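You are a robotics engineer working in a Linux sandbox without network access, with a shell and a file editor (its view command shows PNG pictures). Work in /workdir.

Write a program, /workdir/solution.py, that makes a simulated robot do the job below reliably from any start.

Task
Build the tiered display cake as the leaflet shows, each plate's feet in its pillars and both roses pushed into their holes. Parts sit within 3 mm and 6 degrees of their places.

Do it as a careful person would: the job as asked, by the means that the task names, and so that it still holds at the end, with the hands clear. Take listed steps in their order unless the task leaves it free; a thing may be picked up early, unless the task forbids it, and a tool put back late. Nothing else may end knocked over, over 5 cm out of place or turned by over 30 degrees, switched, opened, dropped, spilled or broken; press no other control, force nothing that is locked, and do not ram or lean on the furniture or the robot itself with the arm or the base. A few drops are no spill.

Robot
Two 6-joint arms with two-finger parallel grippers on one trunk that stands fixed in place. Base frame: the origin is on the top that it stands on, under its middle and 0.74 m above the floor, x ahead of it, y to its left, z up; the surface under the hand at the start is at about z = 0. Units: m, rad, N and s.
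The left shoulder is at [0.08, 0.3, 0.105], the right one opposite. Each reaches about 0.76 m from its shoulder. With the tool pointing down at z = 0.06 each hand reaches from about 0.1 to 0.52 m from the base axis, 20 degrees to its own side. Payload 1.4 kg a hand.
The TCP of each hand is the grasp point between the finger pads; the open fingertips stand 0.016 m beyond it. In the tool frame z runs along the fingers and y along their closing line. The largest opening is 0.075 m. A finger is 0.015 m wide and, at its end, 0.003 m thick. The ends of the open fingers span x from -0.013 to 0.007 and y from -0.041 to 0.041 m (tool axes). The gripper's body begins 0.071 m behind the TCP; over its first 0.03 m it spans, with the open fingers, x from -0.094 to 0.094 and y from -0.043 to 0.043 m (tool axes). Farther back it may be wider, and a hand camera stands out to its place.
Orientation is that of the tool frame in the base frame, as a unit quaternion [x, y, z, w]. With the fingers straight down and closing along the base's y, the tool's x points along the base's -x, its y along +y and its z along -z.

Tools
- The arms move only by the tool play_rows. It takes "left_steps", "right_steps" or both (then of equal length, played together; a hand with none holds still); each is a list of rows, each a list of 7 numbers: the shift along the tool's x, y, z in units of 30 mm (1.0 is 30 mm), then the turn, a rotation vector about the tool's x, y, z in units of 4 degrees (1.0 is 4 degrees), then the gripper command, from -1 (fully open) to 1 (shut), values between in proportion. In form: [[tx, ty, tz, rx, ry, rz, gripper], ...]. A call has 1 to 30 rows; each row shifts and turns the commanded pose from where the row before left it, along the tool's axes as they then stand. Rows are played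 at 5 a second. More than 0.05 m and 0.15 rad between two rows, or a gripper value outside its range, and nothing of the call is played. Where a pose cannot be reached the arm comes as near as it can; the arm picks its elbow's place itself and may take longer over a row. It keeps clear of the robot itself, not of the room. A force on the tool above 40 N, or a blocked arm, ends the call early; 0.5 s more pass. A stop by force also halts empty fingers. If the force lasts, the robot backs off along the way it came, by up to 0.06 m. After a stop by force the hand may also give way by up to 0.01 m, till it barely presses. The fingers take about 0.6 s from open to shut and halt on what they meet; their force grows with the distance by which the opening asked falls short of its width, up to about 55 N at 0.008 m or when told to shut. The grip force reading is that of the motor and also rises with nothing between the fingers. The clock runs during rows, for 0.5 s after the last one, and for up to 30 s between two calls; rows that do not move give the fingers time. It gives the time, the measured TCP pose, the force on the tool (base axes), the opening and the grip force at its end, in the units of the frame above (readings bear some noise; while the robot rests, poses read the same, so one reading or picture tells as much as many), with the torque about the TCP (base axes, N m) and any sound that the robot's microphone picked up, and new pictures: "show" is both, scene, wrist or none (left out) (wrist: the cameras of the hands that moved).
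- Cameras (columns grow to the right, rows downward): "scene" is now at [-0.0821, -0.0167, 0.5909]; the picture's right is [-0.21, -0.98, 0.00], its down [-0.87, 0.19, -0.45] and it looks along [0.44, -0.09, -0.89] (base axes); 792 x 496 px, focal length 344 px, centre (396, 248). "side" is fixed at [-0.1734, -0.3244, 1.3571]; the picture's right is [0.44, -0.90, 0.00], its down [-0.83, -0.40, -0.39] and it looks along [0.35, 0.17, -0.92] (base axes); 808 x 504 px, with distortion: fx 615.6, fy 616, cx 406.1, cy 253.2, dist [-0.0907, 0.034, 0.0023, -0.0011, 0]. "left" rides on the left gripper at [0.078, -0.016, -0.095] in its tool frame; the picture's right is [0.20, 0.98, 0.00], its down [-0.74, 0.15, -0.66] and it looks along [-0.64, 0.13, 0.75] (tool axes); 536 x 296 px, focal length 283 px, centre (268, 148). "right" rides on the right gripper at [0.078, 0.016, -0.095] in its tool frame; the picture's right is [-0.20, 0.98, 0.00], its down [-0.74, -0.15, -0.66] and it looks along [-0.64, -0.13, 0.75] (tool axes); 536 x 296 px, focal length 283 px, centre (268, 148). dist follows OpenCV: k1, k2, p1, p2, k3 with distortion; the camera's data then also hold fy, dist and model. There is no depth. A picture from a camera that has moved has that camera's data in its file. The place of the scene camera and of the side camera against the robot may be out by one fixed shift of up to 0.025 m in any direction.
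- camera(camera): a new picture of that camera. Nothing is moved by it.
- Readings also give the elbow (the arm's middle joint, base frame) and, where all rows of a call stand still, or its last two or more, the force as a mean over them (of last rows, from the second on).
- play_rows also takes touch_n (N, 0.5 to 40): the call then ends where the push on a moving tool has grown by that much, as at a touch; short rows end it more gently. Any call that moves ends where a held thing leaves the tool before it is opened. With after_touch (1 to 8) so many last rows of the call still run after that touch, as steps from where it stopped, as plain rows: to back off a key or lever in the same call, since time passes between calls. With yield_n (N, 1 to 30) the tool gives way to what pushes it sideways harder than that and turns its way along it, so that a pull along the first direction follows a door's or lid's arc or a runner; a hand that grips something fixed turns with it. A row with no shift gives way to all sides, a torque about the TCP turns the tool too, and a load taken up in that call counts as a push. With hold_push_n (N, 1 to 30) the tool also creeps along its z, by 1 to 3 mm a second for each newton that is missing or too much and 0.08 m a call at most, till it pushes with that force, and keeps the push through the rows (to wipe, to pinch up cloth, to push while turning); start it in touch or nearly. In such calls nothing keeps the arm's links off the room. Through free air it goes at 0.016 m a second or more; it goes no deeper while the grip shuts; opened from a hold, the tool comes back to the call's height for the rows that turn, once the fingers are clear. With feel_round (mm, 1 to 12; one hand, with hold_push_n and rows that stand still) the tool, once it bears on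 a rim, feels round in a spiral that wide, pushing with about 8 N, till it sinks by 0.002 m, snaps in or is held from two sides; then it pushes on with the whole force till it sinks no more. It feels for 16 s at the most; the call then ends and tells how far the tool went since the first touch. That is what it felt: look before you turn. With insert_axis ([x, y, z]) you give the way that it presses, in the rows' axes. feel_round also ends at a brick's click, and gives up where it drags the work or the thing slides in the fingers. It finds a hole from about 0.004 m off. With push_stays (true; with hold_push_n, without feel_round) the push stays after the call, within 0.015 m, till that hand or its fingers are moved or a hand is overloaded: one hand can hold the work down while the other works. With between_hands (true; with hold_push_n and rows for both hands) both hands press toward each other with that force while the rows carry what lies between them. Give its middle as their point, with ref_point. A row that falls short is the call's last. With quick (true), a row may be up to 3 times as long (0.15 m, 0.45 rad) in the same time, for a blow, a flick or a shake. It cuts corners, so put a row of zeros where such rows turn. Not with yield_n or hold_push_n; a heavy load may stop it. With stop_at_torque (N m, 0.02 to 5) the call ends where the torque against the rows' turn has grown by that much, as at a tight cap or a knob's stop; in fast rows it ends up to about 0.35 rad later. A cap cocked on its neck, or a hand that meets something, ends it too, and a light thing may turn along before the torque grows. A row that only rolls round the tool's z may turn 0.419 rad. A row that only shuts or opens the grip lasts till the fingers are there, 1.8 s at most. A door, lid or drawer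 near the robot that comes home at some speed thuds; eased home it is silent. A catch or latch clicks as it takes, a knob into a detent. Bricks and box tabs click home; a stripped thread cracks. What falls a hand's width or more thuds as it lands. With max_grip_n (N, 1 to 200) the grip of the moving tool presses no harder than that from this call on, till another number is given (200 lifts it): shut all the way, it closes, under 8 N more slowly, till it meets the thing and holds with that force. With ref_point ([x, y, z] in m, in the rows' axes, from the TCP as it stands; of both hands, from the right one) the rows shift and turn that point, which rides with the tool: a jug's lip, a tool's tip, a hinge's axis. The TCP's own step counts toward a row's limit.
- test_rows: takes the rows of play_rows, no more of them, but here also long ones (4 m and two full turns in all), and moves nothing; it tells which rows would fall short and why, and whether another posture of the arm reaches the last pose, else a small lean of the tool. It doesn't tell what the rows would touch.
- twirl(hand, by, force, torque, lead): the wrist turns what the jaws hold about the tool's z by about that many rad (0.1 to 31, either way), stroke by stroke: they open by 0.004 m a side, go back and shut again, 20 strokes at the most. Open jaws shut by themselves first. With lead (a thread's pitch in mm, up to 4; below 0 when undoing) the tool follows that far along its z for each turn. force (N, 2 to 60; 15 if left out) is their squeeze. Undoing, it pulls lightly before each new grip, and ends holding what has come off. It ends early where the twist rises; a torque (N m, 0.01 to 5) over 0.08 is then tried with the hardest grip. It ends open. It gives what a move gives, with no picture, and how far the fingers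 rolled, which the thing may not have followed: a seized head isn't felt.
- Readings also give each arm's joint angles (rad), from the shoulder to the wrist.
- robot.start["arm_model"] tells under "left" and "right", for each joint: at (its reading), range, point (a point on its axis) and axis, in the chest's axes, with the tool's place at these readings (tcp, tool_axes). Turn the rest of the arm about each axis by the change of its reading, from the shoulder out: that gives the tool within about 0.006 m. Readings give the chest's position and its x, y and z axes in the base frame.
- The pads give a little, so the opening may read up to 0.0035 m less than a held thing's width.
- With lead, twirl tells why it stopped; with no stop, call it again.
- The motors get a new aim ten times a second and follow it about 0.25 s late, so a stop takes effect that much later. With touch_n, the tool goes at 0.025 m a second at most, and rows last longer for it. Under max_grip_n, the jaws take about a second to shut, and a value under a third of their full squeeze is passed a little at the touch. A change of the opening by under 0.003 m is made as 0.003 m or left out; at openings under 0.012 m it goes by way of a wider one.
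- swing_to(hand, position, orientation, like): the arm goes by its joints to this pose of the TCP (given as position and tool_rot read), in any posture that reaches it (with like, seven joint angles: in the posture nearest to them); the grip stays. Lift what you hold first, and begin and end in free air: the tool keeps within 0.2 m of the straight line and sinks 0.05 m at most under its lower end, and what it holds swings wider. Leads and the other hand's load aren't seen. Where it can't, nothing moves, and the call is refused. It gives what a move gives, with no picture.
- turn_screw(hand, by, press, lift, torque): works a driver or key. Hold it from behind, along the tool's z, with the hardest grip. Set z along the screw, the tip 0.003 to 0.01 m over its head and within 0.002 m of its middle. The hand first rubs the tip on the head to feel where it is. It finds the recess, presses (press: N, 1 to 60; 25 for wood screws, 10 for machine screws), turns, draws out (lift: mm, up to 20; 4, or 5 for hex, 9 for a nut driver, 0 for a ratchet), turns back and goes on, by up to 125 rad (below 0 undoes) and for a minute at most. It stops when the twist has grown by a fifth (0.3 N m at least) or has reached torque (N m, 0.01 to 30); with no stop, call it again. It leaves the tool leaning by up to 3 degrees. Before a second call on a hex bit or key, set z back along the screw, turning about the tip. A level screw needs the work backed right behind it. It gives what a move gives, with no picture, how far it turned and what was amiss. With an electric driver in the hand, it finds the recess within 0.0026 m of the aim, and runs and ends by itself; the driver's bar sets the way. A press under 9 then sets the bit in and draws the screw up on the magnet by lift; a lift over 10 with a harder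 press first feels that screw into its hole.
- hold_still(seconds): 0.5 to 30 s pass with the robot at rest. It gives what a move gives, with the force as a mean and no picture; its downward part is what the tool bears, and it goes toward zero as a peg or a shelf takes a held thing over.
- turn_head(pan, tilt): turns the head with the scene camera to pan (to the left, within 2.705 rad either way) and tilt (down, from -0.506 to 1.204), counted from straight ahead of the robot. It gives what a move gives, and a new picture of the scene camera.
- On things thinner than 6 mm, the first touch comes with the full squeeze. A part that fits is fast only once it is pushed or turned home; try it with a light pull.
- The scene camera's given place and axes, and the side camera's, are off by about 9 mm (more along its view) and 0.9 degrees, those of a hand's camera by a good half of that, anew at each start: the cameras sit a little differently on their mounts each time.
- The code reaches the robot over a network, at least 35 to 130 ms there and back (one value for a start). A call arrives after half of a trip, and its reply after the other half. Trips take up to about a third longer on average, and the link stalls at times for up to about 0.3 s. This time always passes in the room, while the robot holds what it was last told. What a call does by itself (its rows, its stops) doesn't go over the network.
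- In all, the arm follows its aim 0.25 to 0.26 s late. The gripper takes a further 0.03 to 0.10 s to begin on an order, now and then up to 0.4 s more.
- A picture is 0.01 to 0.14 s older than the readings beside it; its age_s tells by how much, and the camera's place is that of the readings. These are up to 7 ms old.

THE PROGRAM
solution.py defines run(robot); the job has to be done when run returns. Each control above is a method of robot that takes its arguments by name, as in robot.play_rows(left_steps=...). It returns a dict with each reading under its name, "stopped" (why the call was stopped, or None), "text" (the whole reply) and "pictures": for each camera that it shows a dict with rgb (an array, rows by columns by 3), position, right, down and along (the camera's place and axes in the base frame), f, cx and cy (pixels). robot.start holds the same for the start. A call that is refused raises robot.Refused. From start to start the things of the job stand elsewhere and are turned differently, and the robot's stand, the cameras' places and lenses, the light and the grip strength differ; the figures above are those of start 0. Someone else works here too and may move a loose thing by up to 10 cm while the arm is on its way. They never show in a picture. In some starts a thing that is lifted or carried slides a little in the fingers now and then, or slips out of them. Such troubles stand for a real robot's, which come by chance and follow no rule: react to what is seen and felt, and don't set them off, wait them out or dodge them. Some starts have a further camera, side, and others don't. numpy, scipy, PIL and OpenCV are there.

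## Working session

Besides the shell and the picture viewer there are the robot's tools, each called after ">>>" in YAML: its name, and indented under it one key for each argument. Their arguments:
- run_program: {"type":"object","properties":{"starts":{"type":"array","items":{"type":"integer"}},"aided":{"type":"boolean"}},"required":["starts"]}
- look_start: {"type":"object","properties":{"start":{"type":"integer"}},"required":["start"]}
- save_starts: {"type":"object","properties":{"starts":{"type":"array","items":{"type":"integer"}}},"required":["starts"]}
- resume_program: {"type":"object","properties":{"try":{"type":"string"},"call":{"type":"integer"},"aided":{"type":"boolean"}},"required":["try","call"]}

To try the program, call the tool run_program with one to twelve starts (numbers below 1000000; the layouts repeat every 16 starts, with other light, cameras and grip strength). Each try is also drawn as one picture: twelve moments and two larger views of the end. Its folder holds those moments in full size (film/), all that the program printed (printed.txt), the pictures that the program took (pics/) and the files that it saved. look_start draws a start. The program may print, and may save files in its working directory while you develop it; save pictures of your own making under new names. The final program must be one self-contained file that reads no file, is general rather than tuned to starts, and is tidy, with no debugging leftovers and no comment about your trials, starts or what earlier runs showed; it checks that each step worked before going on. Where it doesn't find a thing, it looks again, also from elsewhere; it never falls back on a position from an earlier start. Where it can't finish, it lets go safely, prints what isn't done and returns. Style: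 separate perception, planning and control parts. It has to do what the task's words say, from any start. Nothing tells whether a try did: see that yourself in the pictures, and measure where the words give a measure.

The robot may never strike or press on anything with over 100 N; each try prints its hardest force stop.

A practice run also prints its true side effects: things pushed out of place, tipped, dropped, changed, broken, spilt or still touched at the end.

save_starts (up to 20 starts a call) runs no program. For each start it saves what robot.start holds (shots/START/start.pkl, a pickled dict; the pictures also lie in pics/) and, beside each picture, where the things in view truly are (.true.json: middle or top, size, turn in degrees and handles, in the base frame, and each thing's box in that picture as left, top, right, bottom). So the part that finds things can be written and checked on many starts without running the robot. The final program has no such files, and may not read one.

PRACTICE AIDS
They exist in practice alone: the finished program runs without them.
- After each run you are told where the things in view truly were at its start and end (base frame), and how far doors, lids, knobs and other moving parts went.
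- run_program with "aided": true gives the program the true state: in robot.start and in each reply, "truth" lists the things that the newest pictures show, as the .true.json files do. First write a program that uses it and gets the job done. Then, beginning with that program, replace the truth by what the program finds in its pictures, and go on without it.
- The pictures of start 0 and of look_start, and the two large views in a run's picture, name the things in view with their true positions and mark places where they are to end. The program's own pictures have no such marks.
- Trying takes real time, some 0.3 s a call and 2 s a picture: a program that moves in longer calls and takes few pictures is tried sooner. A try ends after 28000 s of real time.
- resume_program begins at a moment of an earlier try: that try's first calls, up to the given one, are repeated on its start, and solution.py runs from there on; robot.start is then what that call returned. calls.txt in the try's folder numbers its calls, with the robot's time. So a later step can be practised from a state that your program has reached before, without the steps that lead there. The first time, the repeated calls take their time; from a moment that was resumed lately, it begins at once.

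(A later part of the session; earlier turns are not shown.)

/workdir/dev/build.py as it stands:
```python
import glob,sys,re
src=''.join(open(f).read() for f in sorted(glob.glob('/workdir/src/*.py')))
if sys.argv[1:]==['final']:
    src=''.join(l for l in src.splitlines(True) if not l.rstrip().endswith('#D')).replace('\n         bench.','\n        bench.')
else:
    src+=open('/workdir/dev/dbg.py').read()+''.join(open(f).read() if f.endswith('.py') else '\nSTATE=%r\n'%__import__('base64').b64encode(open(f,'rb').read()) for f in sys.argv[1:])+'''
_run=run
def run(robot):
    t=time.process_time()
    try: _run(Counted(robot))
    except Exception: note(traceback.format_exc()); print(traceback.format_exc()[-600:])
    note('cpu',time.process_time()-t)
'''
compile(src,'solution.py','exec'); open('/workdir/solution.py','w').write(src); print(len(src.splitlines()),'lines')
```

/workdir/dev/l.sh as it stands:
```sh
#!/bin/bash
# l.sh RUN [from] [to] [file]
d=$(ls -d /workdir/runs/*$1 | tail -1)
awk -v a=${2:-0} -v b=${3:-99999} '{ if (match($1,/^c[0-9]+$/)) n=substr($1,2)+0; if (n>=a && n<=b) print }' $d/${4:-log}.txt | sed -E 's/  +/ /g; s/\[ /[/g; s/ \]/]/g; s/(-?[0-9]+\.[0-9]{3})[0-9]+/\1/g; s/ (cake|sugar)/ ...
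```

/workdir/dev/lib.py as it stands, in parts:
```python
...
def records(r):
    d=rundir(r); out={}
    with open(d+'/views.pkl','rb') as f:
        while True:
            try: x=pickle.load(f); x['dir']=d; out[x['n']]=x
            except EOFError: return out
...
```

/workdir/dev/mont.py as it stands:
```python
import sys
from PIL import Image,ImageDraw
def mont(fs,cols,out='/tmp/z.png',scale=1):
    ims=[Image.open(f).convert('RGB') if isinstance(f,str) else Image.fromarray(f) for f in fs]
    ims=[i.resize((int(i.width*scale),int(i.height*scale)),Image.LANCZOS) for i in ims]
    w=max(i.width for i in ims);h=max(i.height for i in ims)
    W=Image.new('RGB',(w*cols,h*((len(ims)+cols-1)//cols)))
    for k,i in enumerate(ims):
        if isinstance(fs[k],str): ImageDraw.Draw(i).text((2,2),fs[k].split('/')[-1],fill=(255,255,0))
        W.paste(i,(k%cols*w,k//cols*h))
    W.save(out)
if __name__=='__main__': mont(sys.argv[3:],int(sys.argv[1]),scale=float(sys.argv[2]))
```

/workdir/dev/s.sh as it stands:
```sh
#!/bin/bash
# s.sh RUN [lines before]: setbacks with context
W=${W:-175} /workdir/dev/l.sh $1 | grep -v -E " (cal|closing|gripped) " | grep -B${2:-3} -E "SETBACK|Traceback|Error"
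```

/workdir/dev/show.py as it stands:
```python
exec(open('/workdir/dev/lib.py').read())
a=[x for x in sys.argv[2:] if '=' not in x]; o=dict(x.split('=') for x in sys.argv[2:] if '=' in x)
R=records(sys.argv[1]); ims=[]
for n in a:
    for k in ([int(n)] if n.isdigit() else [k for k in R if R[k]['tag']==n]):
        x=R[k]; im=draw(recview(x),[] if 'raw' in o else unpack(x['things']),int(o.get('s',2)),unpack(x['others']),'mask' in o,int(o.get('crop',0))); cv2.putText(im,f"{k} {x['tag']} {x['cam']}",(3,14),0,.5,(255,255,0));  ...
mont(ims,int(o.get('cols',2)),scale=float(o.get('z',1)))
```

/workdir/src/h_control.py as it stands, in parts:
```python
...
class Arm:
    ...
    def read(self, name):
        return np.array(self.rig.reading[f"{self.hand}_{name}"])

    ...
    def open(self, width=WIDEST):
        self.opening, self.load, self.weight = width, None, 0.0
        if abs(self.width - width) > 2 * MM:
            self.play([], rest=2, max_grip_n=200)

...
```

```bash
cd /workdir && W=200 dev/s.sh 033_start2 4; W=200 dev/l.sh 033_start2 273 330 trace | grep -v travel;  W=200 dev/l.sh 033_start2 273 330 | grep pick
```

```text
c277 pick left 8.49 .033 [-.173 -.759 -.626] [.766 . -.642 -.019 -. .021] 
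c282 hover <tall pillar [.134 .317 .028] tilt 1.1 az 112 s .42> .391 TRUE tall pillar [.134, .32, .032] tilt 0 yaw 35.0 #4
c286 !! play_rows None [left hand out of reach, approached as far as the arm can: row 1 (row 1: the arm would meet the robot's body; short by .003 m and .0 rad)] 
c286 anchoring left [. .1 -.7 .8 . .1] 0 
c287 SETBACK the left hand cannot get to it 
c290 anchoring right [.2 1. -2.1 .8 .4 .2] 0 
c293 stock [<tall pillar [.133 .320 .031] tilt .8 az 128 s .61>] #5
c296 anchoring left [-.8 -.1 .3 .2 .7 -.3] 0 
c299 located <tall pillar [.133 .320 .031] tilt .8 az 128 s .61> <tall pillar [.134 .319 .031] tilt .7 az 137 s .43> TRUE tall pillar [.134, .32, .032] tilt 0 yaw 35.0 #6 #7
c299 SETBACK two pictures of it do not agree 
--
c304 pick left 15.5 .033 [-.129 -.762 -.634] [.766 . -.642 -.019 . .021] 
c308 hover <tall pillar [.134 .318 .029] tilt .9 az 134 s .50> .418 TRUE tall pillar [.134, .32, .032] tilt 0 yaw 35.0 #11
c310 !! play_rows None [left hand out of reach, approached as far as the arm can: row 1 (row 1: the arm would meet the robot's body; short by .005 m and .0 rad)] 
c310 anchoring left [. . -.3 .3 .1 .1] 0 
c311 SETBACK the left hand cannot get to it 
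--
c376 anchoring left [86.5 -18. 32.5 11. -120.7 90.] 0 
c380 held < [.333 .122 .157] tilt 3.1 az 117 s .57> [.448 .894 -.011 -2.794 -1.272 -.465] TRUE middle tier [.334, .123, .159] tilt 3 yaw -1.0 [.61 .52] #25 #26
c383 anchoring left [.3 .7 .3 -1.9 -.1 -1.1] 0 
c388 held < [.335 .122 .158] tilt 2.9 az 115 s .46> [1.773 -.155 .258 .101 .182 -.006] TRUE middle tier [.334, .123, .159] tilt 3 yaw -1.0 [.47 .45] #27 #28
c388 SETBACK the left hand cannot get to it 
c278 left open [195.3 400.2 139.7] lead [1.6 1.8 2.4 .3 -.7 -.1] q [19. -27. 122. 83. 3. 95.] [.4 -.2 -.4 -.2 . .4] F [1.1 -.1 .2] w .032
c281 left settle [142.6 352.9 64.8] lead [1.6 -1.7 3.2 -.5 . .4] q [60. 19. 127. 83. -13. -10.] [-.2 -.3 -.1 .7 -.6 -.2] F [-.1 1. .3] w .032
c283 left glide [138.2 336.5 52.6] lead [2.4 -.2 .5 .5 -.4 .5] q [60. 19. 132. 79. -14. -11.] [-.2 -.6 . -.1 -.6 -.4] F [.5 1.4 -.3] w .032
c284 left settle [138.2 335.6 50.5] lead [2.3 .9 .6 .2 -.2 .6] q [60. 19. 132. 78. -14. -11.] [. -.2 -.3 .1 -.5 -.3] F [-.3 .3 -.4] w .032
c285 left settle [139.1 337.3 50.2] lead [.7 1.9 2.6 .5 -.4 -.] q [60. 19. 132. 78. -14. -11.] [.1 -.7 -.5 .6 . .1] F [. -.7 -1.2] w .032
c287 left glide [138.1 335.8 48.5] lead [.7 1.6 1.9 .4 -.3 .] q [60. 19. 133. 78. -14. -11.] [.1 -.5 -.4 .5 . .1] F [.6 -.8 -1.4] w .032
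c288 left glide [141.3 353.7 67.] lead [-.3 1.7 1.6 . .1 -.3] q [61. 19. 127. 84. -13. -10.] [. .1 -.5 .6 .3 .2] F [. -2.3 -.8] w .032
c292 right open [165.9 244.2 131.8] lead [.3 .4 6.4 .9 -.4 .] q [63. 54. 47. 56. 50. 74.] [-. -.7 . -.4 .1 .] F [.1 .8 .2] w .074
c298 left open [191.9 372.8 102.7] lead [2.8 .8 2.6 .2 -1. -.3] q [9. -30. 132. 76. 2. 85.] [.1 -.3 -.4 -.2 -. .4] F [.6 . -1.] w .074
c305 left open [194.8 216.1 116.] lead [1.8 -.5 3.2 -.2 -1.1 -.1] q [-25. -18. 121. 82. 8. -76.] [-.1 -.6 -.5 . .2 -.] F [.3 -.5 -.8] w .032
c307 left settle [138.4 353.6 65.4] lead [1.7 -.2 1.7 -.4 -.2 .4] q [63. 18. 128. 83. -13. -10.] [-. . -.2 .4 -.6 .] F [.9 -.7 -.3] w .032
c309 left glide [137.5 337.5 51.5] lead [2.5 .5 .9 .5 -.4 .6] q [61. 18. 133. 78. -15. -11.] [-.1 -.6 -.1 . -.6 -.4] F [-.8 1.5 -.7] w .032
c311 left glide [137.8 336.6 50.2] lead [2.1 .6 1.4 .3 -.5 .4] q [61. 18. 133. 78. -15. -12.] [-. -.5 -.2 .2 -.5 -.1] F [.3 1. -2.] w .032
c312 left glide [139. 353.3 64.5] lead [-.1 1.8 2.4 .1 -.2 -.] q [63. 18. 128. 83. -13. -10.] [.2 -.2 -.6 .7 .1 .3] F [. -2.3 -.3] w .032
c314 left open [202.8 288.1 111.8] lead [1.6 .3 1.9 .5 -1.1 .1] q [17. -27. 129. 76. -6. -54.] [-.2 -.8 -.1 -.3 .1 -.3] F [. .7 .4] w .074
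c318 left open [200.3 290.3 99.1] lead [2.4 .6 1.3 .3 -.9 .1] q [15. -28. 132. 74. -3. -56.] [-.1 -.4 -.2 -.4 .1 -.1] F [.3 -.6 .] w .032
c320 left settle [148.7 351.7 61.4] lead [1.3 .5 2.6 -.5 -.3 .5] q [49. 23. 124. 84. -10. -6.] [.3 -. -.5 .7 -.5 .3] F [-1.7 -2.2 -.8] w .032
c322 left glide [142.7 334.4 51.5] lead [2. .2 1.1 .6 -.6 .3] q [48. 22. 128. 81. -11. -7.] [-.1 -.8 -.1 . -.3 -.2] F [.3 . -1.7] w .032
c323 left glide [136.1 321.7 38.8] lead [2. -.1 .4 .4 -.3 .4] q [46. 21. 133. 76. -12. -8.] [-.2 -.5 -.1 -. -.3 -.4] F [-.3 1.2 -.1] w .032
c324 left grip [136.6 320.7 38.2] lead [1.5 .8 1. .3 -.4 .2] q [46. 21. 133. 76. -12. -8.] [. -.5 -.3 .2 -.2 -.] F [.3 .2 -.6] w .016
c325 left glide [148.5 351.3 59.6] lead [.9 1.6 3.4 -.2 .1 -.1] q [49. 23. 124. 84. -10. -6.] [-. . -.8 1. .1 .1] F [-.2 -2.2 -.2] w .016
c328 left settle [273.8 -109.3 126.4] lead [-.3 -2.8 10.5 -1.7 -.7 -.3] q [-43. 35. 79. 62. -49. -95.] [-.2 -.7 -.7 -.2 -.8 .1] F [-1. 1.3 -.2] w .016
c329 left settle [276.3 -112.6 130.2] lead [-.3 -1.7 5. -.9 -.1 -.1] q [-43. 35. 78. 61. -50. -96.] [-.1 -.2 -.3 -.2 -.6 -.1] F [-1.8 .8 -.4] w .016
c330 left settle [274.2 -110.6 126.4] lead [1.1 -.6 4.8 -.7 -.4 -.] q [-43. 36. 79. 62. -50. -96.] [.1 -.3 -.4 . -.3 .1] F [.7 -.4 1.2] w .016
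c277 pick left 8.49 .033 [-.173 -.759 -.626] [.766 . -.642 -.019 -. .021] 
c304 pick left 15.5 .033 [-.129 -.762 -.634] [.766 . -.642 -.019 . .021] 
c317 pick left 19.9 .033 [-.363 -.691 -.624] [.766 . -.642 -.019 -. .021] 
```

```bash
cd /workdir && W=200 dev/l.sh 033_start2 368 412 trace;  W=200 dev/l.sh 033_start2 360 420; grep -n "play_rows\|swing" runs/033_start2/calls.txt | sed -n 1,3p; grep -E "^(37[3-9]|38[0-4]) " runs/033_start2/calls.txt
```

```text
c370 right travel [408.6 130.2 142.5] lead [-2. 3. 14.2 1.2 -.9 .4] q [33. 46. 88. -37. 66. 83.] [.4 -.8 -.7 -1.1 .1 1.3] F [-1.7 -1.7 -.9] w .003
c371 right settle [406.5 132.4 142.7] lead [-2.7 2.9 10.6 .9 -.7 .5] q [33. 46. 88. -39. 66. 83.] [.4 -.7 -.5 -.6 .1 .8] F [-2.1 -1.3 -1.4] w .003
c372 right settle [406.4 132.7 140.9] lead [-3.3 2.8 11.8 .9 -.6 .9] q [33. 46. 88. -38. 66. 83.] [.4 -.7 -.8 -.4 .5 1.] F [-.5 -1. -1.1] w .003
c373 left travel [258.4 203.5 185.1] lead [1.3 -1.1 2.1 -.5 -.9 -.2] q [9. -16. 117. 71. -53. 14.] [-. -.1 -.1 -.4 -.7 .2] F [.1 .6 1.4] w .030
c374 left open [256.7 202.8 183.9] lead [3. -.5 3.3 -.2 -1.1 .1] q [9. -16. 117. 71. -53. 14.] [-. -.2 -.5 -.6 -.4 -.3] F [.2 .6 -1.1] w .074
c377 left travel [270.3 -20.3 290.5] lead [.1 -.3 4.7 -1. -.2 -.1] q [-78. 2. 85. 60. 68. -76.] [. -.4 -.3 -.5 -. .2] F [-.5 -1.1 .] w .074
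c378 left travel [280.6 389.9 270.8] lead [-.1 .4 3.6 .1 -.7 -.2] q [25. -30. 101. 64. -5. 5.] [.5 -.1 -.5 . -.7 .4] F [.6 -1.1 1.6] w .074
c379 left travel [236. 1.7 149.4] lead [-.5 -2.8 4.8 -.9 -.5 -.1] q [-84. 7. 109. 62. 72. -105.] [-.3 -.1 -.7 .2 .4 -.3] F [.7 .3 .2] w .074
c381 left open [235.6 .5 149.2] lead [-.1 -1.7 5. -1. -.4 .1] q [-84. 7. 109. 62. 72. -104.] [-.2 -.1 -.7 .7 .4 -.9] F [-1. -4.6 1.] w .026
c383 left travel [418.1 195.5 139.5] lead [-.1 1.8 2. -.1 -.9 .1] q [11. 26. 140. -86. -74. -100.] [.3 .4 -.1 -2.2 -.1 -1.1] F [-.8 .7 1.2] w .026
c385 left settle [417.6 195.4 138.6] lead [.3 1.9 3.6 -.3 -1. .1] q [11. 26. 140. -85. -74. -99.] [.3 .5 -.3 -3.1 -.1 -2.] F [-.1 1.1 -4.1] w .026
c386 left settle [417.3 196.8 137.9] lead [-.2 2. 3.8 -.5 -1.6 .1] q [11. 26. 140. -86. -74. -99.] [.3 1.2 -.3 -5.5 -. -3.2] F [1.3 .2 -1.5] w .026
c389 left travel [279.9 388.6 269.] lead [.7 1.6 5.3 .6 -1. .2] q [25. -30. 101. 65. -6. 6.] [.3 -.2 -.6 -.3 . .1] F [-.4 .3 -.3] w .026
c390 right travel [435.6 120.2 158.4] lead [1.8 -1.5 22.6 2. -1.6 -.5] q [32. 40. 99. -49. 51. 90.] [-.2 -1.6 -.5 -1.3 -.3 1.4] F [1.3 1. -1.9] w .003
c391 right settle [436.5 118.3 164.9] lead [1.9 -1.6 22. 2. -1.7 -.4] q [32. 40. 99. -49. 51. 90.] [-.2 -1.5 -.7 -1.4 -.2 1.3] F [3.3 2.4 -2.8] w .003
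c392 left travel [267.3 181.3 210.6] lead [.4 -1.9 3.4 -.6 -1. -.3] q [1. -32. 123. 52. -42. -24.] [-.2 -.4 . -.8 -.5 -.3] F [. .3 .6] w .026
c393 left open [266.9 180.8 210.4] lead [.8 -1.4 3.5 -.4 -1. -.1] q [1. -32. 123. 52. -42. -24.] [-.2 -.4 -.1 -.7 -.3 -.4] F [-.4 -.2 -.4] w .074
c395 left travel [265.7 10.3 162.1] lead [-. -4.6 4.6 -1.4 -.9 -.2] q [-80. 3. 113. 47. 75. -86.] [-.3 -.2 -.2 -1.5 .6 .3] F [.4 .2 1.3] w .074
c397 left open [265.8 8.1 161.] lead [-.1 -2.4 5.7 -1.3 -.5 -.1] q [-80. 3. 114. 46. 76. -86.] [-.2 -.5 -.4 -.5 .3 -.] F [-.7 -1.1 .6] w .025
c399 left travel [410.8 234.5 163.5] lead [-.7 -1.5 4.6 .4 -1.1 -.2] q [16. 4. 155. -69. -54. -91.] [-.2 -.7 -.1 -.4 . .1] F [1.6 .7 .2] w .025
c400 left settle [408.9 233.7 162.8] lead [-.6 -2.6 5.7 .5 -1.6 -.5] q [16. 3. 155. -69. -54. -90.] [-.4 -.5 -.2 -1. -.1 .1] F [. 1.2 -.3] w .025
c403 left glide [400.6 210.4 164.6] lead [.2 -.6 4.6 .3 -1.1 .1] q [11. . 158. -68. -50. -90.] [-.2 -.6 -.2 -.2 .3 .1] F [.9 .8 -.4] w .025
c404 left glide [395.3 199. 163.6] lead [-.2 -1. 5.4 .2 -1.1 .2] q [9. -1. 159. -68. -47. -90.] [-.3 -1. -. -. .5 .] F [1.3 .9 -.8] w .025
c405 left grip [395.3 199. 163.9] lead [-.2 -1. 5. .3 -1. .2] q [9. -1. 159. -69. -47. -90.] [-.3 -1.1 -.1 .3 .5 .2] F [1.6 .1 .5] w .003
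c406 left bear [394.7 199. 164.9] lead [1.1 -.9 13.2 -.3 -2.2 .1] q [9. -1. 160. -69. -47. -91.] [-.3 -1.3 -.6 -.8 .4 -.9] F [.4 .1 -1.8] w .003
c407 right bear [436.2 118.1 164.3] lead [2. -1.5 9.7 .8 -1.2 -.4] q [32. 40. 99. -49. 51. 90.] [-.2 -.8 -.3 -.4 -.2 -.] F [.3 1.8 -.8] w .003
c408 right open [436.2 118.1 164.3] lead [2.1 -1.5 9.8 .6 -1.2 -.4] q [32. 40. 99. -49. 51. 90.] [-.2 -.9 -.3 -. -.2 -.2] F [.7 1. -.2] w .029
c409 right glide [473.4 113.2 169.9] lead [1.6 -1.4 7.2 .4 -.9 .2] q [29. 44. 89. -44. 53. 90.] [-.3 -.3 -.7 .2 .4 -.1] F [-2.6 -.5 -3.6] w .029
c411 right travel [280.9 -389.2 271.1] lead [-.3 -1.1 3.2 -.7 -.4 -.1] q [-25. -30. 101. 64. 6. -5.] [.1 -.2 -.4 -.1 -.4 -.2] F [-.2 .4 -1.2] w .029
c362 closing [-.185 .126 -.394 .311 .135 -.324] 
c363 gripped .003 
c365 onward left 4.19 True [.464 -.885 .] [.389 .171 .139] 
c376 !! play_rows None [left hand out of reach, approached as far as the arm can: row 25 (row 25: the arm would meet the other arm; short by .007 m and .0 rad)] 
c376 anchoring left [86.5 -18. 32.5 11. -120.7 90.] 0 
c380 held < [.333 .122 .157] tilt 3.1 az 117 s .57> [.448 .894 -.011 -2.794 -1.272 -.465] TRUE middle tier [.334, .123, .159] tilt 3 yaw -1.0 [.61 .52] #25 #26
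c383 anchoring left [.3 .7 .3 -1.9 -.1 -1.1] 0 
c388 held < [.335 .122 .158] tilt 2.9 az 115 s .46> [1.773 -.155 .258 .101 .182 -.006] TRUE middle tier [.334, .123, .159] tilt 3 yaw -1.0 [.47 .45] #27 #28
c388 SETBACK the left hand cannot get to it 
c388 onward left 4.31 True [.786 -.617 .] [.395 .198 .163] 
c396 held < [.364 .129 .182] tilt .3 az 136 s .57> [-1.133 1.007 -.437 -.143 -.384 -.173] TRUE middle tier [.364, .129, .184] tilt 0 yaw -18.0 [.62 .51] #29 #30
c402 held < [.364 .128 .182] tilt .1 az 60 s .48> [.142 -.682 .385 .146 .247 -.000] TRUE middle tier [.364, .129, .184] tilt 0 yaw -18.0 [.36 .52] #31 #32
c404 closing [-.415 -.483 .755 -.080 .036 .098] 
c405 gripped .003 
c409 onward left 0 False [-.339 -.940 .002] [.386 -.156 .115] 
c415 anchoring right [.8 .2 . -. .1 .8] 0 
c420 anchor .869 [-.069 -.188 -.310 -.086 -.261 .] 
c420 anchor .631 [-.130 -.806 -1.228 .371 -.099 -.089] 
c420 held < [.310 -.148 .167] tilt 1.5 az 160 s .64> [.741 .526 -1.721 -.203 -1.134 .474] TRUE middle tier [.31, -.148, .167] tilt 1 yaw -90.0 [.78 .5] #33 #34
1:1 0.8 s swing_to
2:2 1.7 s swing_to
4:4 12.0 s play_rows
373 852.5 s play_rows
374 853.6 s play_rows
375 857.8 s play_rows
376 859.2 s play_rows
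377 859.3 s camera
378 866.8 s play_rows
379 867.6 s swing_to
380 872.7 s play_rows
381 878.6 s play_rows
382 878.7 s camera
383 881.5 s play_rows
384 889.4 s play_rows
```

```bash
cd /workdir && python3 dev/build.py
```

```text
2332 lines
```

>>> run_program:
  starts: [17,19,21,29,23,24]
  aided: true

```text
start 17: the program ran to its end; ended at 1443 s after 650 calls; force stops 0; side effects: none; picture: runs/034_start17/film.png
truly, at the start (base frame, m): middle cake tier middle [0.29, -0.4, 0.063], turned -90.0 degrees; top cake tier middle [0.455, -0.405, 0.06], turned -90.0 degrees; tall pillar middle [0.156, -0.013, 0.032], turned -5.0 degrees; short pillar middle [0.309, 0.344, 0.009], turned 115.0 degrees; tall pillar middle [0.095, 0.071, 0.032], turned -99.0 degrees; short pillar middle [0.424, 0.037, 0.009], turned -128.0 degrees; tall pillar middle [0.198, 0.373, 0.032], turned -22.0 degrees; short pillar middle [0.489, -0.197, 0.009], turned -112.0 degrees; tall pillar middle [0.311, -0.006, 0.032], turned -81.0 degrees; short pillar middle [0.426, 0.209, 0.009], turned -115.0 degrees; pink sugar rose middle [0.175, 0.071, 0.019], turned -126.0 degrees; red sugar rose middle [0.427, 0.104, 0.019], turned -140.0 degrees; bottom cake tier middle [0.31, -0.15, 0.032], turned -90.0 degrees; leaflet middle [0.607, 0.116, 0.133], turned -89.0 degrees
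truly, at the end (base frame, m): middle cake tier middle [0.31, -0.151, 0.135], turned -90.0 degrees; top cake tier middle [0.311, -0.15, 0.22], turned -90.0 degrees; tall pillar middle [0.273, -0.187, 0.083], turned 45.0 degrees; short pillar middle [0.332, -0.172, 0.176], turned -22.0 degrees; tall pillar middle [0.347, -0.187, 0.083], turned -168.0 degrees; short pillar middle [0.288, -0.172, 0.176], turned 89.0 degrees; tall pillar middle [0.347, -0.114, 0.083], turned 165.0 degrees; short pillar middle [0.288, -0.129, 0.176], turned 102.0 degrees; tall pillar middle [0.273, -0.113, 0.083], turned -62.0 degrees; short pillar middle [0.332, -0.128, 0.176], turned -30.0 degrees; pink sugar rose middle [0.31, -0.151, 0.07], turned -97.0 degrees; red sugar rose middle [0.31, -0.15, 0.25], turned -109.0 degrees; bottom cake tier middle [0.31, -0.15, 0.032], turned -90.0 degrees
middle tier: the left hand cannot get to it
middle tier: it does not go into its seat

start 19: the program ran to its end; ended at 1512 s after 665 calls; force stops 0; side effects: none; picture: runs/034_start19/film.png
truly, at the start (base frame, m): middle cake tier middle [0.29, -0.45, 0.063], turned -90.0 degrees; top cake tier middle [0.455, -0.455, 0.06], turned -90.0 degrees; tall pillar middle [0.125, -0.009, 0.032], turned -15.0 degrees; short pillar middle [0.358, 0.223, 0.009], turned -100.0 degrees; tall pillar middle [0.15, 0.091, 0.032], turned -163.0 degrees; short pillar middle [0.431, 0.229, 0.009], turned 91.0 degrees; tall pillar middle [0.237, 0.028, 0.032], turned 28.0 degrees; short pillar middle [0.395, 0.09, 0.009], turned 31.0 degrees; tall pillar middle [0.423, 0.16, 0.032], turned -102.0 degrees; short pillar middle [0.499, -0.285, 0.009], turned 81.0 degrees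; pink sugar rose middle [0.435, 0.098, 0.019], turned -135.0 degrees; red sugar rose middle [0.201, 0.152, 0.019], turned 151.0 degrees; bottom cake tier middle [0.31, -0.2, 0.032], turned -90.0 degrees; leaflet middle [0.592, 0.063, 0.133], turned -86.0 degrees
truly, at the end (base frame, m): middle cake tier middle [0.31, -0.199, 0.135], turned 0.0 degrees; top cake tier middle [0.31, -0.199, 0.22], turned -91.0 degrees; tall pillar middle [0.347, -0.236, 0.083], turned -4.0 degrees; short pillar middle [0.288, -0.22, 0.176], turned 13.0 degrees; tall pillar middle [0.347, -0.163, 0.083], turned -82.0 degrees; short pillar middle [0.289, -0.176, 0.176], turned 50.0 degrees; tall pillar middle [0.273, -0.163, 0.083], turned 109.0 degrees; short pillar middle [0.332, -0.221, 0.176], turned 117.0 degrees; tall pillar middle [0.273, -0.236, 0.083], turned -102.0 degrees; short pillar middle [0.333, -0.177, 0.176], turned 93.0 degrees; pink sugar rose middle [0.31, -0.201, 0.07], turned -49.0 degrees; red sugar rose middle [0.31, -0.2, 0.25], turned 150.0 degrees; bottom cake tier middle [0.31, -0.2, 0.032], turned -90.0 degrees

start 21: the program ran to its end; ended at 1429 s after 659 calls; force stops 0; side effects: none; picture: runs/034_start21/film.png
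truly, at the start (base frame, m): middle cake tier middle [0.29, -0.5, 0.063], turned -90.0 degrees; top cake tier middle [0.455, -0.505, 0.06], turned -90.0 degrees; tall pillar middle [0.197, 0.114, 0.032], turned -85.0 degrees; short pillar middle [0.139, -0.032, 0.009], turned -143.0 degrees; tall pillar middle [0.127, 0.128, 0.032], turned -76.0 degrees; short pillar middle [0.422, -0.072, 0.009], turned 96.0 degrees; tall pillar middle [0.194, -0.085, 0.032], turned 91.0 degrees; short pillar middle [0.413, 0.014, 0.009], turned -5.0 degrees; tall pillar middle [0.451, 0.115, 0.032], turned 84.0 degrees; short pillar middle [0.244, -0.021, 0.009], turned 9.0 degrees; pink sugar rose middle [0.203, 0.239, 0.019], turned -154.0 degrees; red sugar rose middle [0.472, -0.411, 0.019], turned 115.0 degrees; bottom cake tier middle [0.31, -0.25, 0.032], turned -90.0 degrees; leaflet middle [0.589, 0.042, 0.133], turned -92.0 degrees
truly, at the end (base frame, m): middle cake tier middle [0.31, -0.251, 0.135], turned 0.0 degrees; top cake tier middle [0.31, -0.249, 0.22], turned -90.0 degrees; tall pillar middle [0.347, -0.214, 0.083], turned -95.0 degrees; short pillar middle [0.333, -0.229, 0.176], turned 73.0 degrees; tall pillar middle [0.347, -0.287, 0.083], turned -27.0 degrees; short pillar middle [0.289, -0.228, 0.176], turned 179.0 degrees; tall pillar middle [0.273, -0.287, 0.083], turned 111.0 degrees; short pillar middle [0.333, -0.273, 0.176], turned 138.0 degrees; tall pillar middle [0.273, -0.214, 0.083], turned 4.0 degrees; short pillar middle [0.289, -0.272, 0.176], turned -43.0 degrees; pink sugar rose middle [0.31, -0.251, 0.07], turned -160.0 degrees; red sugar rose middle [0.31, -0.25, 0.25], turned 154.0 degrees; bottom cake tier middle [0.31,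 -0.25, 0.032], turned -90.0 degrees

start 29: the program ran to its end; ended at 2106 s after 895 calls; force stops 0; side effects: none; picture: runs/034_start29/film.png
truly, at the start (base frame, m): middle cake tier middle [0.29, -0.4, 0.063], turned -90.0 degrees; top cake tier middle [0.455, -0.405, 0.06], turned -90.0 degrees; tall pillar middle [0.292, 0.308, 0.032], turned -88.0 degrees; short pillar middle [0.294, -0.025, 0.013], turned -137.0 degrees; tall pillar middle [0.405, 0.099, 0.032], turned -67.0 degrees; short pillar middle [0.178, 0.062, 0.009], turned 165.0 degrees; tall pillar middle [0.123, 0.162, 0.032], turned 77.0 degrees; short pillar middle [0.123, 0.094, 0.009], turned 19.0 degrees; tall pillar middle [0.116, -0.093, 0.032], turned -153.0 degrees; short pillar middle [0.153, -0.024, 0.009], turned 154.0 degrees; pink sugar rose middle [0.398, 0.187, 0.016], turned -116.0 degrees; red sugar rose middle [0.407, 0.335, 0.019], turned 42.0 degrees; bottom cake tier middle [0.31, -0.15, 0.032], turned -90.0 degrees; leaflet middle [0.568, 0.028, 0.133], turned -85.0 degrees
truly, at the end (base frame, m): middle cake tier middle [0.311, -0.149, 0.135], turned 0.0 degrees; top cake tier middle [0.388, -0.035, 0.035], turned -60.0 degrees; tall pillar middle [0.274, -0.186, 0.083], turned 142.0 degrees; short pillar middle [0.332, -0.127, 0.176], turned -62.0 degrees; tall pillar middle [0.273, -0.113, 0.083], turned -66.0 degrees; short pillar middle [0.289, -0.171, 0.176], turned -6.0 degrees; tall pillar middle [0.347, -0.113, 0.083], turned 25.0 degrees; short pillar middle [0.332, -0.171, 0.176], turned 0.0 degrees; tall pillar middle [0.347, -0.186, 0.083], turned 152.0 degrees; short pillar middle [0.288, -0.127, 0.176], turned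 151.0 degrees; pink sugar rose middle [0.31, -0.151, 0.07], turned -154.0 degrees; red sugar rose middle [0.177, 0.039, 0.016], turned -83.0 degrees; bottom cake tier middle [0.31, -0.15, 0.032], turned -90.0 degrees
red rose: the top tier is not seen where it was
red rose: the top tier is not seen where it was
red rose: the top tier is not seen where it was
red rose: the top tier is not seen where it was
red rose: the top tier is not seen where it was
red rose: the top tier is not seen where it was
red rose: the top tier is not seen where it was
red rose: the top tier is not seen where it was
red rose: the top tier is not seen where it was
red rose: the top tier is not seen where it was
red rose: the top tier is not seen where it was
red rose: the top tier is not seen where it was
Giving up: the red rose could not be put in place. Not in place: red rose.

start 23: the program ran to its end; ended at 1501 s after 665 calls; force stops 0; side effects: none; picture: runs/034_start23/film.png
truly, at the start (base frame, m): middle cake tier middle [0.29, -0.3, 0.063], turned -90.0 degrees; top cake tier middle [0.455, -0.305, 0.06], turned -90.0 degrees; tall pillar middle [0.421, 0.132, 0.032], turned 97.0 degrees; short pillar middle [0.201, 0.188, 0.009], turned 178.0 degrees; tall pillar middle [0.156, 0.184, 0.032], turned -37.0 degrees; short pillar middle [0.148, 0.28, 0.009], turned -130.0 degrees; tall pillar middle [0.421, 0.295, 0.011], turned -104.0 degrees; short pillar middle [0.438, 0.342, 0.009], turned 163.0 degrees; tall pillar middle [0.425, 0.201, 0.032], turned 160.0 degrees; short pillar middle [0.168, 0.109, 0.009], turned -86.0 degrees; red sugar rose middle [0.406, 0.269, 0.013], turned -156.0 degrees; leaflet middle [0.59, 0.172, 0.133],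 turned -84.0 degrees; bottom cake tier middle [0.31, -0.05, 0.032], turned -90.0 degrees
truly, at the end (base frame, m): middle cake tier middle [0.31, -0.049, 0.135], turned -90.0 degrees; top cake tier middle [0.311, -0.05, 0.22], turned -90.0 degrees; tall pillar middle [0.347, -0.086, 0.083], turned -14.0 degrees; short pillar middle [0.289, -0.071, 0.176], turned -20.0 degrees; tall pillar middle [0.273, -0.086, 0.083], turned -27.0 degrees; short pillar middle [0.332, -0.071, 0.176], turned 140.0 degrees; tall pillar middle [0.273, -0.013, 0.083], turned 142.0 degrees; short pillar middle [0.289, -0.027, 0.176], turned 5.0 degrees; tall pillar middle [0.347, -0.013, 0.083], turned 120.0 degrees; short pillar middle [0.333, -0.027, 0.176], turned -9.0 degrees; red sugar rose middle [0.311, -0.05, 0.25], turned 16.0 degrees; bottom cake tier middle [0.31, -0.05, 0.032], turned -90.0 degrees; leaflet middle [0.59, 0.172, 0.133], turned -84.0 degrees
red rose: a straight move of the left arm leaves its reach

start 24: the program ran to its end; ended at 1546 s after 720 calls; force stops 1, the hardest at 62 N; side effects: none; picture: runs/034_start24/film.png
truly, at the start (base frame, m): middle cake tier middle [0.29, -0.4, 0.063], turned -90.0 degrees; top cake tier middle [0.455, -0.405, 0.06], turned -90.0 degrees; tall pillar middle [0.192, 0.196, 0.032], turned -58.0 degrees; short pillar middle [0.254, 0.291, 0.009], turned -20.0 degrees; tall pillar middle [0.144, 0.233, 0.011], turned 94.0 degrees; short pillar middle [0.158, 0.122, 0.009], turned -30.0 degrees; tall pillar middle [0.346, 0.377, 0.032], turned -79.0 degrees; short pillar middle [0.33, -0.007, 0.009], turned -95.0 degrees; tall pillar middle [0.457, -0.194, 0.032], turned 80.0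 degrees; short pillar middle [0.417, 0.017, 0.009], turned 30.0 degrees; pink sugar rose middle [0.402, 0.314, 0.019], turned -77.0 degrees; red sugar rose middle [0.424, 0.242, 0.019], turned -108.0 degrees; bottom cake tier middle [0.31, -0.15, 0.032], turned -90.0 degrees; leaflet middle [0.578, 0.122, 0.133], turned -93.0 degrees
truly, at the end (base frame, m): middle cake tier middle [0.31, -0.151, 0.135], turned -90.0 degrees; top cake tier middle [0.311, -0.15, 0.22], turned -90.0 degrees; tall pillar middle [0.273, -0.187, 0.083], turned -109.0 degrees; short pillar middle [0.288, -0.173, 0.176], turned 43.0 degrees; tall pillar middle [0.347, -0.114, 0.083], turned -49.0 degrees; short pillar middle [0.332, -0.173, 0.176], turned -30.0 degrees; tall pillar middle [0.347, -0.187, 0.083], turned 120.0 degrees; short pillar middle [0.288, -0.129, 0.176], turned -31.0 degrees; tall pillar middle [0.273, -0.114, 0.083], turned 140.0 degrees; short pillar middle [0.332, -0.129, 0.176], turned -7.0 degrees; pink sugar rose middle [0.31, -0.149, 0.07], turned 144.0 degrees; red sugar rose middle [0.311, -0.15, 0.25], turned -137.0 degrees; bottom cake tier middle [0.31, -0.15, 0.032], turned -90.0 degrees; leaflet middle [0.578, 0.122, 0.133], turned -93.0 degrees
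short pillar: the left arm's move ended early: stopped in row 3 (left hand): the force on the tool passed its limit at 62 N (the readings are from after the stop); the commanded pose is now the measured one
short pillar: no hand can take it where it lies
short pillar: no hand can take it where it lies
short pillar: no hand can take it where it lies
short pillar: no hand can take it where it lies
```

```bash
cd /workdir; grep -n checkpoint runs/034_start29/log.txt | tail -3; W=190 dev/l.sh 034_start29 | awk '/checkpoint 10/{p=1} p' | head -42
```

```text
263:c530 checkpoint 9 short pillar 
284:c574 checkpoint 10 top tier 
301:c611 checkpoint 11 red rose 
c574 checkpoint 10 top tier 
c577 tier located < [.457 -.404 .059] tilt .0 az 125 s .75> TRUE top tier [.455, -.405, .06] tilt 0 yaw -90.0 #161
c577 stock [] #162
c577 pick right 2.22 .026 [.808 .586 -.052] [. .998 -.052 .051 -.002 .000] 
c582 hover < [.457 -.404 .060] tilt .3 az 164 s .73> .711 TRUE top tier [.455, -.405, .06] tilt 0 yaw -90.0 #163
c588 closing [-.823 .053 -.269 .109 -.041 -.193] 
c589 gripped .003 
c591 onward right .000 False [.807 .587 -.055] [.343 -.191 .204] 
c601 anchor .732 [.620 1.117 -.087 -.357 -.177 -.] 
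c601 anchor .714 [.240 1.197 -.499 -.120 .024 -.] 
c601 held < [.313 -.150 .255] tilt 3.1 az 31 s .66> [-.142 -1.456 .891 -1.707 2.516 -.029] TRUE top tier [.311, -.149, .255] tilt 3 yaw -90.0 [.73 .59] #164 #165
c605 anchor .695 [.109 1.223 -.493 -.092 .049 -.] 
c605 held < [.312 -.149 .230] tilt .3 az -95 s .62> [-.625 .011 -.007 -.017 -.043 .074] TRUE top tier [.311, -.149, .23] tilt 0 yaw -90.0 [.62] #166
c605 aimed [.227 -.146 .319 -.275 .022 -.217] 
c606 lowered .000 [.538 -.514 -.367 -.095 -.152 -.362] 
c611 anchor .719 [.094 1.185 -.475 -.120 .038 -.] 
c611 check < [.310 -.149 .219] tilt .2 az 178 s .61> [1.855 .013 .171] TRUE top tier [.309, -.149, .22] tilt 0 yaw -90.0 [.61] #167
c611 checkpoint 11 red rose 
c614 stock [<pink rose [.407 .335 .019] tilt .0 az 120 s .44>] #168
c617 stock [<red rose [.407 .335 .019] tilt .0 az -7 s .44>] #169
c620 located <red rose [.407 .335 .019] tilt .0 az -7 s .44> <red rose [.407 .335 .018] tilt 1.0 az 49 s .51> TRUE red rose [.407, .335, .019] tilt 0 yaw 42.0 #170 #171
c620 pick left 5.34 .049 [.758 -.021 -.651] [-.766 . -.642 .009 . .016] 
c624 hover <red rose [.406 .335 .017] tilt 3.2 az 34 s .49> .472 TRUE red rose [.407, .335, .019] tilt 0 yaw 42.0 #172
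c631 closing [.351 -.390 -.056 -.215 -.021 .049] 
c632 gripped .032 
c633 onward left 3.86 False [.378 -.667 -.641] [.308 -.143 .260] 
c634 anchoring left [-.2 .3 -1.4 .8 -.1 .1] 0 
c647 anchor .849 [-.599 1.176 -1.722 .021 .108 -.] 
c647 anchor .705 [-.693 -.653 -.643 .097 -.024 .] 
c647 anchor .729 [-.185 -.129 -2.488 .091 .262 .] 
c647 held <red rose [.313 -.153 .287] tilt 2.9 az 147 s .55> [2.463 -2.671 -.348 -1.412 -2.199 .017] TRUE red rose [.311, -.152, .287] tilt 3 yaw -16.0 [.56 .46 .6] #173 #174 #175
c660 anchor .707 [.835 -1.753 1.750 -1.910 -2.453 .000] 
c660 anchor .402 [-.581 1.116 4.427 -.674 -.101 .002] 
c660 held <red rose [.313 -.151 .262] tilt 2.6 az -54 s .55> [-.063 -.814 -4.338 1.920 1.604 -.025] TRUE red rose [.31, -.149, .266] tilt 1 yaw -16.0 [.62 .52] #176 #177
c660 aimed [-.471 .520 4.757 -2.094 -1.544 -.] 
c664 anchor .301 [-1.435 -1.080 2.856 .079 1.156 .005] 
c664 anchor .163 [-1.369 1.327 1.205 -.034 .188 .000] 
c664 SETBACK the top tier is not seen where it was 
c668 follow < [.312 -.149 .032] tilt .0 az 165 s .55> < [.311 -.150 .031] tilt .1 az -68 s .32> [-1.065 -.509 . . . 1.500] #178
c668 onward left 3.93 False [.371 -.673 -.638] [.306 -.139 .265] 
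c678 anchoring right [-1.1 .6 .5 .4 1.2 -.6] 0 
c680 anchor .084 [-1.367 .558 -.408 -.002 .081 .] 
```

```bash
cd /workdir && W=190 dev/s.sh 034_start24 4 | head -24
```

```text
c508 pick left 17.9 .06 [-.012 -.342 -.939] [. -1. . . .013 .008] 
c511 hover <short pillar [.329 -.005 .009] tilt 91.5 az 174 s .65> .76 TRUE short pillar [.33, -.007, .009] tilt 91 yaw -95.0 #141
c516 !! play_rows stopped in row 3 (left hand): the force on the tool passed its limit at 62 N (the readings are from after the stop); the commanded pose is now the measured one [] 
c516 anchoring left [-.4 2.6 .8 -1.3 .4 .3] 0 
c517 SETBACK the left arm's move ended early: stopped in row 3 (left hand): the force on the tool passed its limit at 62 N (the readings are from after the stop); the commanded pose is now t
c522 stock [<short pillar [.331 -.003 .009] tilt 91.6 az 175 s .48>] #142
c525 located <short pillar [.331 -.003 .009] tilt 91.6 az 175 s .48> <short pillar [.331 -.003 .008] tilt 92.0 az 175 s .50> TRUE short pillar [.332, -.005, .009] tilt 92 yaw -94.0 #143 #144
c525 SETBACK no hand can take it where it lies 
c529 stock [<short pillar [.330 -.003 .009] tilt 92.0 az 176 s .73>] #145
c531 located <short pillar [.330 -.003 .009] tilt 92.0 az 176 s .73> <short pillar [.330 -.003 .009] tilt 92.3 az 175 s .70> TRUE short pillar [.332, -.005, .009] tilt 92 yaw -94.0 #146 #147
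c531 SETBACK no hand can take it where it lies 
c533 stock [<short pillar [.330 -.003 .009] tilt 92.1 az 176 s .76>] #148
c535 located <short pillar [.330 -.003 .009] tilt 92.1 az 176 s .76> <short pillar [.330 -.003 .009] tilt 92.4 az 176 s .72> TRUE short pillar [.332, -.005, .009] tilt 92 yaw -94.0 #149 #150
c535 SETBACK no hand can take it where it lies 
c537 stock [<short pillar [.330 -.003 .009] tilt 92.0 az 176 s .76>] #151
c540 located <short pillar [.330 -.003 .009] tilt 92.0 az 176 s .76> <short pillar [.330 -.003 .009] tilt 92.8 az 176 s .72> TRUE short pillar [.332, -.005, .009] tilt 92 yaw -94.0 #152 #153
c540 SETBACK no hand can take it where it lies 
```

```bash
cd /workdir && W=170 dev/l.sh 034_start29 633 668 trace; python3 dev/show.py 034_start29 174 175 176 177 z=0.6 raw=1 mask=1
```

```text
c633 left glide [383.5 336. 65.3] lead [4.4 1.3 11.1 .2 -1.6 -.1] q [10. -17. 144. 4. -9. 6.] [.3 -.9 -1. .3 -.4 .2] F [1. .3 -.9] w .032
c634 left travel [310.4 -142.8 292.1] lead [-1.8 -.8 9.7 -1.1 -.6 -.3] q [-61. 29. 41. 61. . -.] [-.2 . -1.8 .5 -.1 .1] F [1.9 -1.8 2.3] w .032
c636 left settle [310.1 -143.3 292.7] lead [-2.4 -1. 12.5 -1.7 -.7 -.5] q [-61. 29. 40. 61. . -.] [-.2 -.4 -1.5 . -.3 .] F [.7 -1.8 1.4] w .032
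c637 left settle [309.6 -142.1 300.9] lead [-2.3 -1.4 7. -1. -.7 -.3] q [-61. 29. 38. 62. . -.] [-.4 -.5 -.2 -.5 .1 .1] F [-1.3 2. -1.3] w .032
c638 left settle [308.7 -142.9 297.5] lead [-2.3 -1.3 8.8 -1.3 -.9 -.3] q [-61. 29. 39. 62. . -.] [-.4 -.8 -. -.8 .1 .1] F [-.5 1.2 -.1] w .032
c639 left settle [308.3 -143.9 293.5] lead [-2. -.5 12. -1.5 -1.1 -.2] q [-61. 29. 40. 62. . -.] [-.3 -.7 -.8 -.4 .2 .1] F [1. -1.9 .1] w .032
c640 left settle [308.2 -143.7 296.8] lead [-1. -.3 8.5 -1.4 -.7 -.3] q [-61. 29. 38. 62. 1. -.] [-. -.9 .2 -.9 -.3 .2] F [-2.2 8.3 -7.7] w .032
c643 right travel [285.3 -199.7 295.2] lead [-1.1 1.4 4.1 .5 -1.3 .8] q [1. -27. 98. 70. 46. -52.] [-.2 -.5 -.1 -.3 .9 -.6] F [-.3 . -.6] w .030
c644 right open [284.5 -198.7 295.9] lead [-.3 .4 3.3 .2 -1. .3] q [1. -27. 98. 70. 46. -52.] [-.2 -.4 -.1 -.3 .5 -.3] F [.1 .5 -.8] w .074
c646 right travel [227.3 -198.9 288.3] lead [.7 -1.1 -.4 .2 -.1 .1] q [-22. -49. 123. 54. 65. 16.] [-.6 .3 .1 .2 .7 -.7] F [.6 1.6 .3] w .074
c648 left glide [303.2 -143.6 278.8] lead [.9 1.4 12.1 -1.6 -.6 .2] q [-61. 29. 41. 62. -1. -1.] [.2 -.5 -1.2 .1 -.2 -.2] F [-1.1 .7 -1.9] w .032
c649 left settle [306.4 -140.2 288.3] lead [2.8 1.4 10.6 -1.2 -.9 .4] q [-60. 29. 40. 63. -1. -1.] [.3 -. -1.8 .3 .2 .1] F [-3.1 4.3 -4.5] w .032
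c650 left settle [306.4 -140.5 288.9] lead [1.6 -. 6.8 -1.1 -.3 .3] q [-60. 29. 39. 64. -1. -1.] [.2 -.2 -.8 -.2 -.1 -.2] F [.1 .6 -.1] w .032
c651 left settle [307.9 -140.6 284.9] lead [1.4 .5 9.7 -1.5 -.8 .] q [-60. 30. 39. 64. -1. -1.] [.2 -.8 -.1 -.8 -.2 .1] F [-.5 1.8 -2.] w .032
c652 left glide [308.2 -141.8 274.] lead [-1.2 .5 14.4 -2.2 -.9 .] q [-60. 28. 44. 61. -1. -1.] [-. -1.5 .1 -1.1 -.2 -.3] F [1.9 -1.8 1.6] w .032
c653 left settle [307.4 -139.2 275.] lead [-.7 -.7 18.1 -2.5 -1.3 .1] q [-60. 27. 45. 60. -. -1.] [-.1 -.9 -1.4 -.5 .1 -.3] F [.8 .8 -2.2] w .032
c654 left settle [306.2 -139.5 280.3] lead [-1.3 -2.9 13.7 -2. -.8 -.2] q [-60. 27. 44. 60. -1. -1.] [-.2 -.1 -2. -.1 -.2 -.2] F [-.1 1.1 -2.4] w .032
c655 left settle [306.6 -139.7 281.5] lead [-.3 -3.3 11.3 -2. -1.3 -.1] q [-60. 28. 42. 62. -1. -1.] [-.3 -.7 -.4 -1.3 .2 .] F [2. -4.4 4.6] w .032
c656 left settle [306.9 -141.1 276.7] lead [-.6 -2.6 16.1 -2.5 -1.5 -.3] q [-61. 28. 44. 61. -. -1.] [-.2 -.9 -.8 -1.2 -. .1] F [.3 -.5 -.1] w .032
c657 left settle [306.2 -142. 278.8] lead [.1 -1.6 15. -2.4 -1.4 -.] q [-61. 28. 43. 61. -1. -1.] [-.1 -1.1 -.3 -1.4 . -.] F [1.1 -1.2 1.6] w .032
c658 left settle [307.4 -141.3 278.3] lead [-.4 -1.7 15.5 -2.6 -1.3 -.2] q [-61. 28. 43. 61. -. -1.] [-.1 -1.2 -.1 -1.5 -.1 -.1] F [.7 -1.7 .5] w .032
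c661 left glide [305.2 -139.1 279.6] lead [-.7 -2.5 18.6 -3. -1.8 -.1] q [-61. 24. 51. 56. -. -1.] [-.3 -1.3 -.4 -1.7 .2 .] F [. .9 -2.4] w .032
c662 left settle [306.3 -140.1 282.4] lead [-1.1 -2.4 21.2 -3.2 -1.7 -.2] q [-61. 24. 51. 55. . -1.] [-.2 -1.2 -1.1 -1.3 -. -.1] F [-.1 -.7 -1.4] w .032
c665 left glide [307.6 -143.6 297.] lead [-.4 -1.8 14.7 -2.3 -1.3 -.3] q [-61. 29. 39. 62. . -.] [-.1 -.7 -.9 -1.1 -.2 .2] F [3.8 -7.8 5.] w .032
c667 right travel [264.9 -230.6 178.3] lead [1.1 -2.8 . -. .2 -.3] q [-32. -25. 142. 66. 64. 73.] [-.7 .7 -.4 .6 -.1 -.8] F [-.5 .4 .2] w .074
```

View /tmp/z.png

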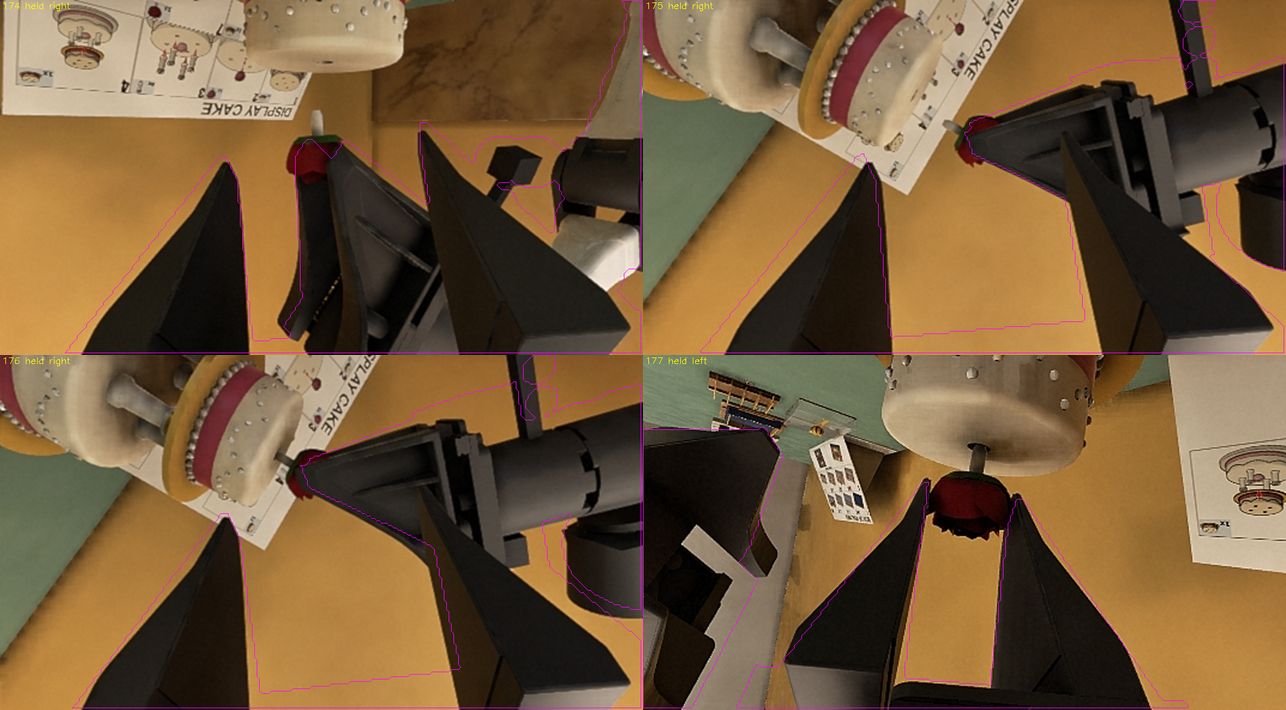

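```bash
cd /workdir && cat > /tmp/t.py <<'EOF'
exec(open('/workdir/dev/lib.py').read())
R=records('034_start29')
for n in range(173,183):
    x=R[n]; print(n,x['call'],x['tag'],[(t['name'][:3],t['centre'],t['tilt']) for t in x['truth'] if t['name'][:3] in('top','red')])
EOF
python3 /tmp/t.py; ls runs/034_start29/pics | sed -n '176,184p'; python3 dev/show.py 034_start29 176 177 s=4 crop=150 raw=0 2>&1 | tail -1; python3 dev/show.py 034_start29 176 177 s=4 crop=150;  grep -E "^(6[456][0-9]) " runs/034_start29/calls.txt | tr '\n' ';'
```

```text
173 641 held [('top', [0.309, -0.149, 0.22], 0), ('red', [0.311, -0.152, 0.287], 3)]
174 645 held [('top', [0.309, -0.149, 0.22], 0), ('red', [0.311, -0.152, 0.287], 3)]
175 647 held [('top', [0.309, -0.149, 0.22], 0), ('red', [0.311, -0.152, 0.287], 3)]
176 659 held [('top', [0.31, -0.149, 0.224], 4), ('red', [0.31, -0.149, 0.266], 1)]
177 660 held [('top', [0.31, -0.149, 0.224], 4), ('red', [0.31, -0.149, 0.266], 1)]
178 668 follow [('top', [0.313, -0.153, 0.242], 6), ('red', [0.311, -0.152, 0.284], 3)]
179 684 follow [('top', [0.311, -0.149, 0.246], 5), ('red', [0.31, -0.148, 0.288], 3)]
180 704 follow [('top', [0.388, -0.035, 0.035], 162), ('red', [0.16, 0.212, 0.013], 54)]
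181 708 stock [('top', [0.388, -0.035, 0.035], 162), ('red', [0.16, 0.212, 0.013], 54)]
182 710 stock [('top', [0.388, -0.035, 0.035], 162), ('red', [0.16, 0.212, 0.013], 54)]
341_right.png
344_left.json
344_left.png
347_left.json
347_left.png
348_right.json
348_right.png
353_left.json
353_left.png
IndexError: list index out of range
640 1432.3 s play_rows;641 1432.4 s camera;642 1440.0 s play_rows;643 1441.2 s play_rows;644 1442.6 s play_rows;645 1442.7 s camera;646 1446.8 s play_rows;647 1446.9 s camera;648 1449.3 s play_rows;649 1450.3 s play_rows;650 1451.3 s play_rows;651 1452.3 s play_rows;652 1453.6 s play_rows;653 1454.6 s play_rows;654 1455.6 s play_rows;655 1456.7 s play_rows;656 1457.7 s play_rows;657 1458.8 s play_rows;658 1459.8 s play_rows;659 1459.9 s camera;660 1460.0 s camera;661 1462.0 s play_rows;662 1463.1 s play_rows;663 1463.2 s camera;664 1463.3 s camera;665 1464.9 s play_rows;666 1465.0 s camera;667 1471.0 s play_rows;668 1471.1 s camera;669 1477.6 s play_rows;
```

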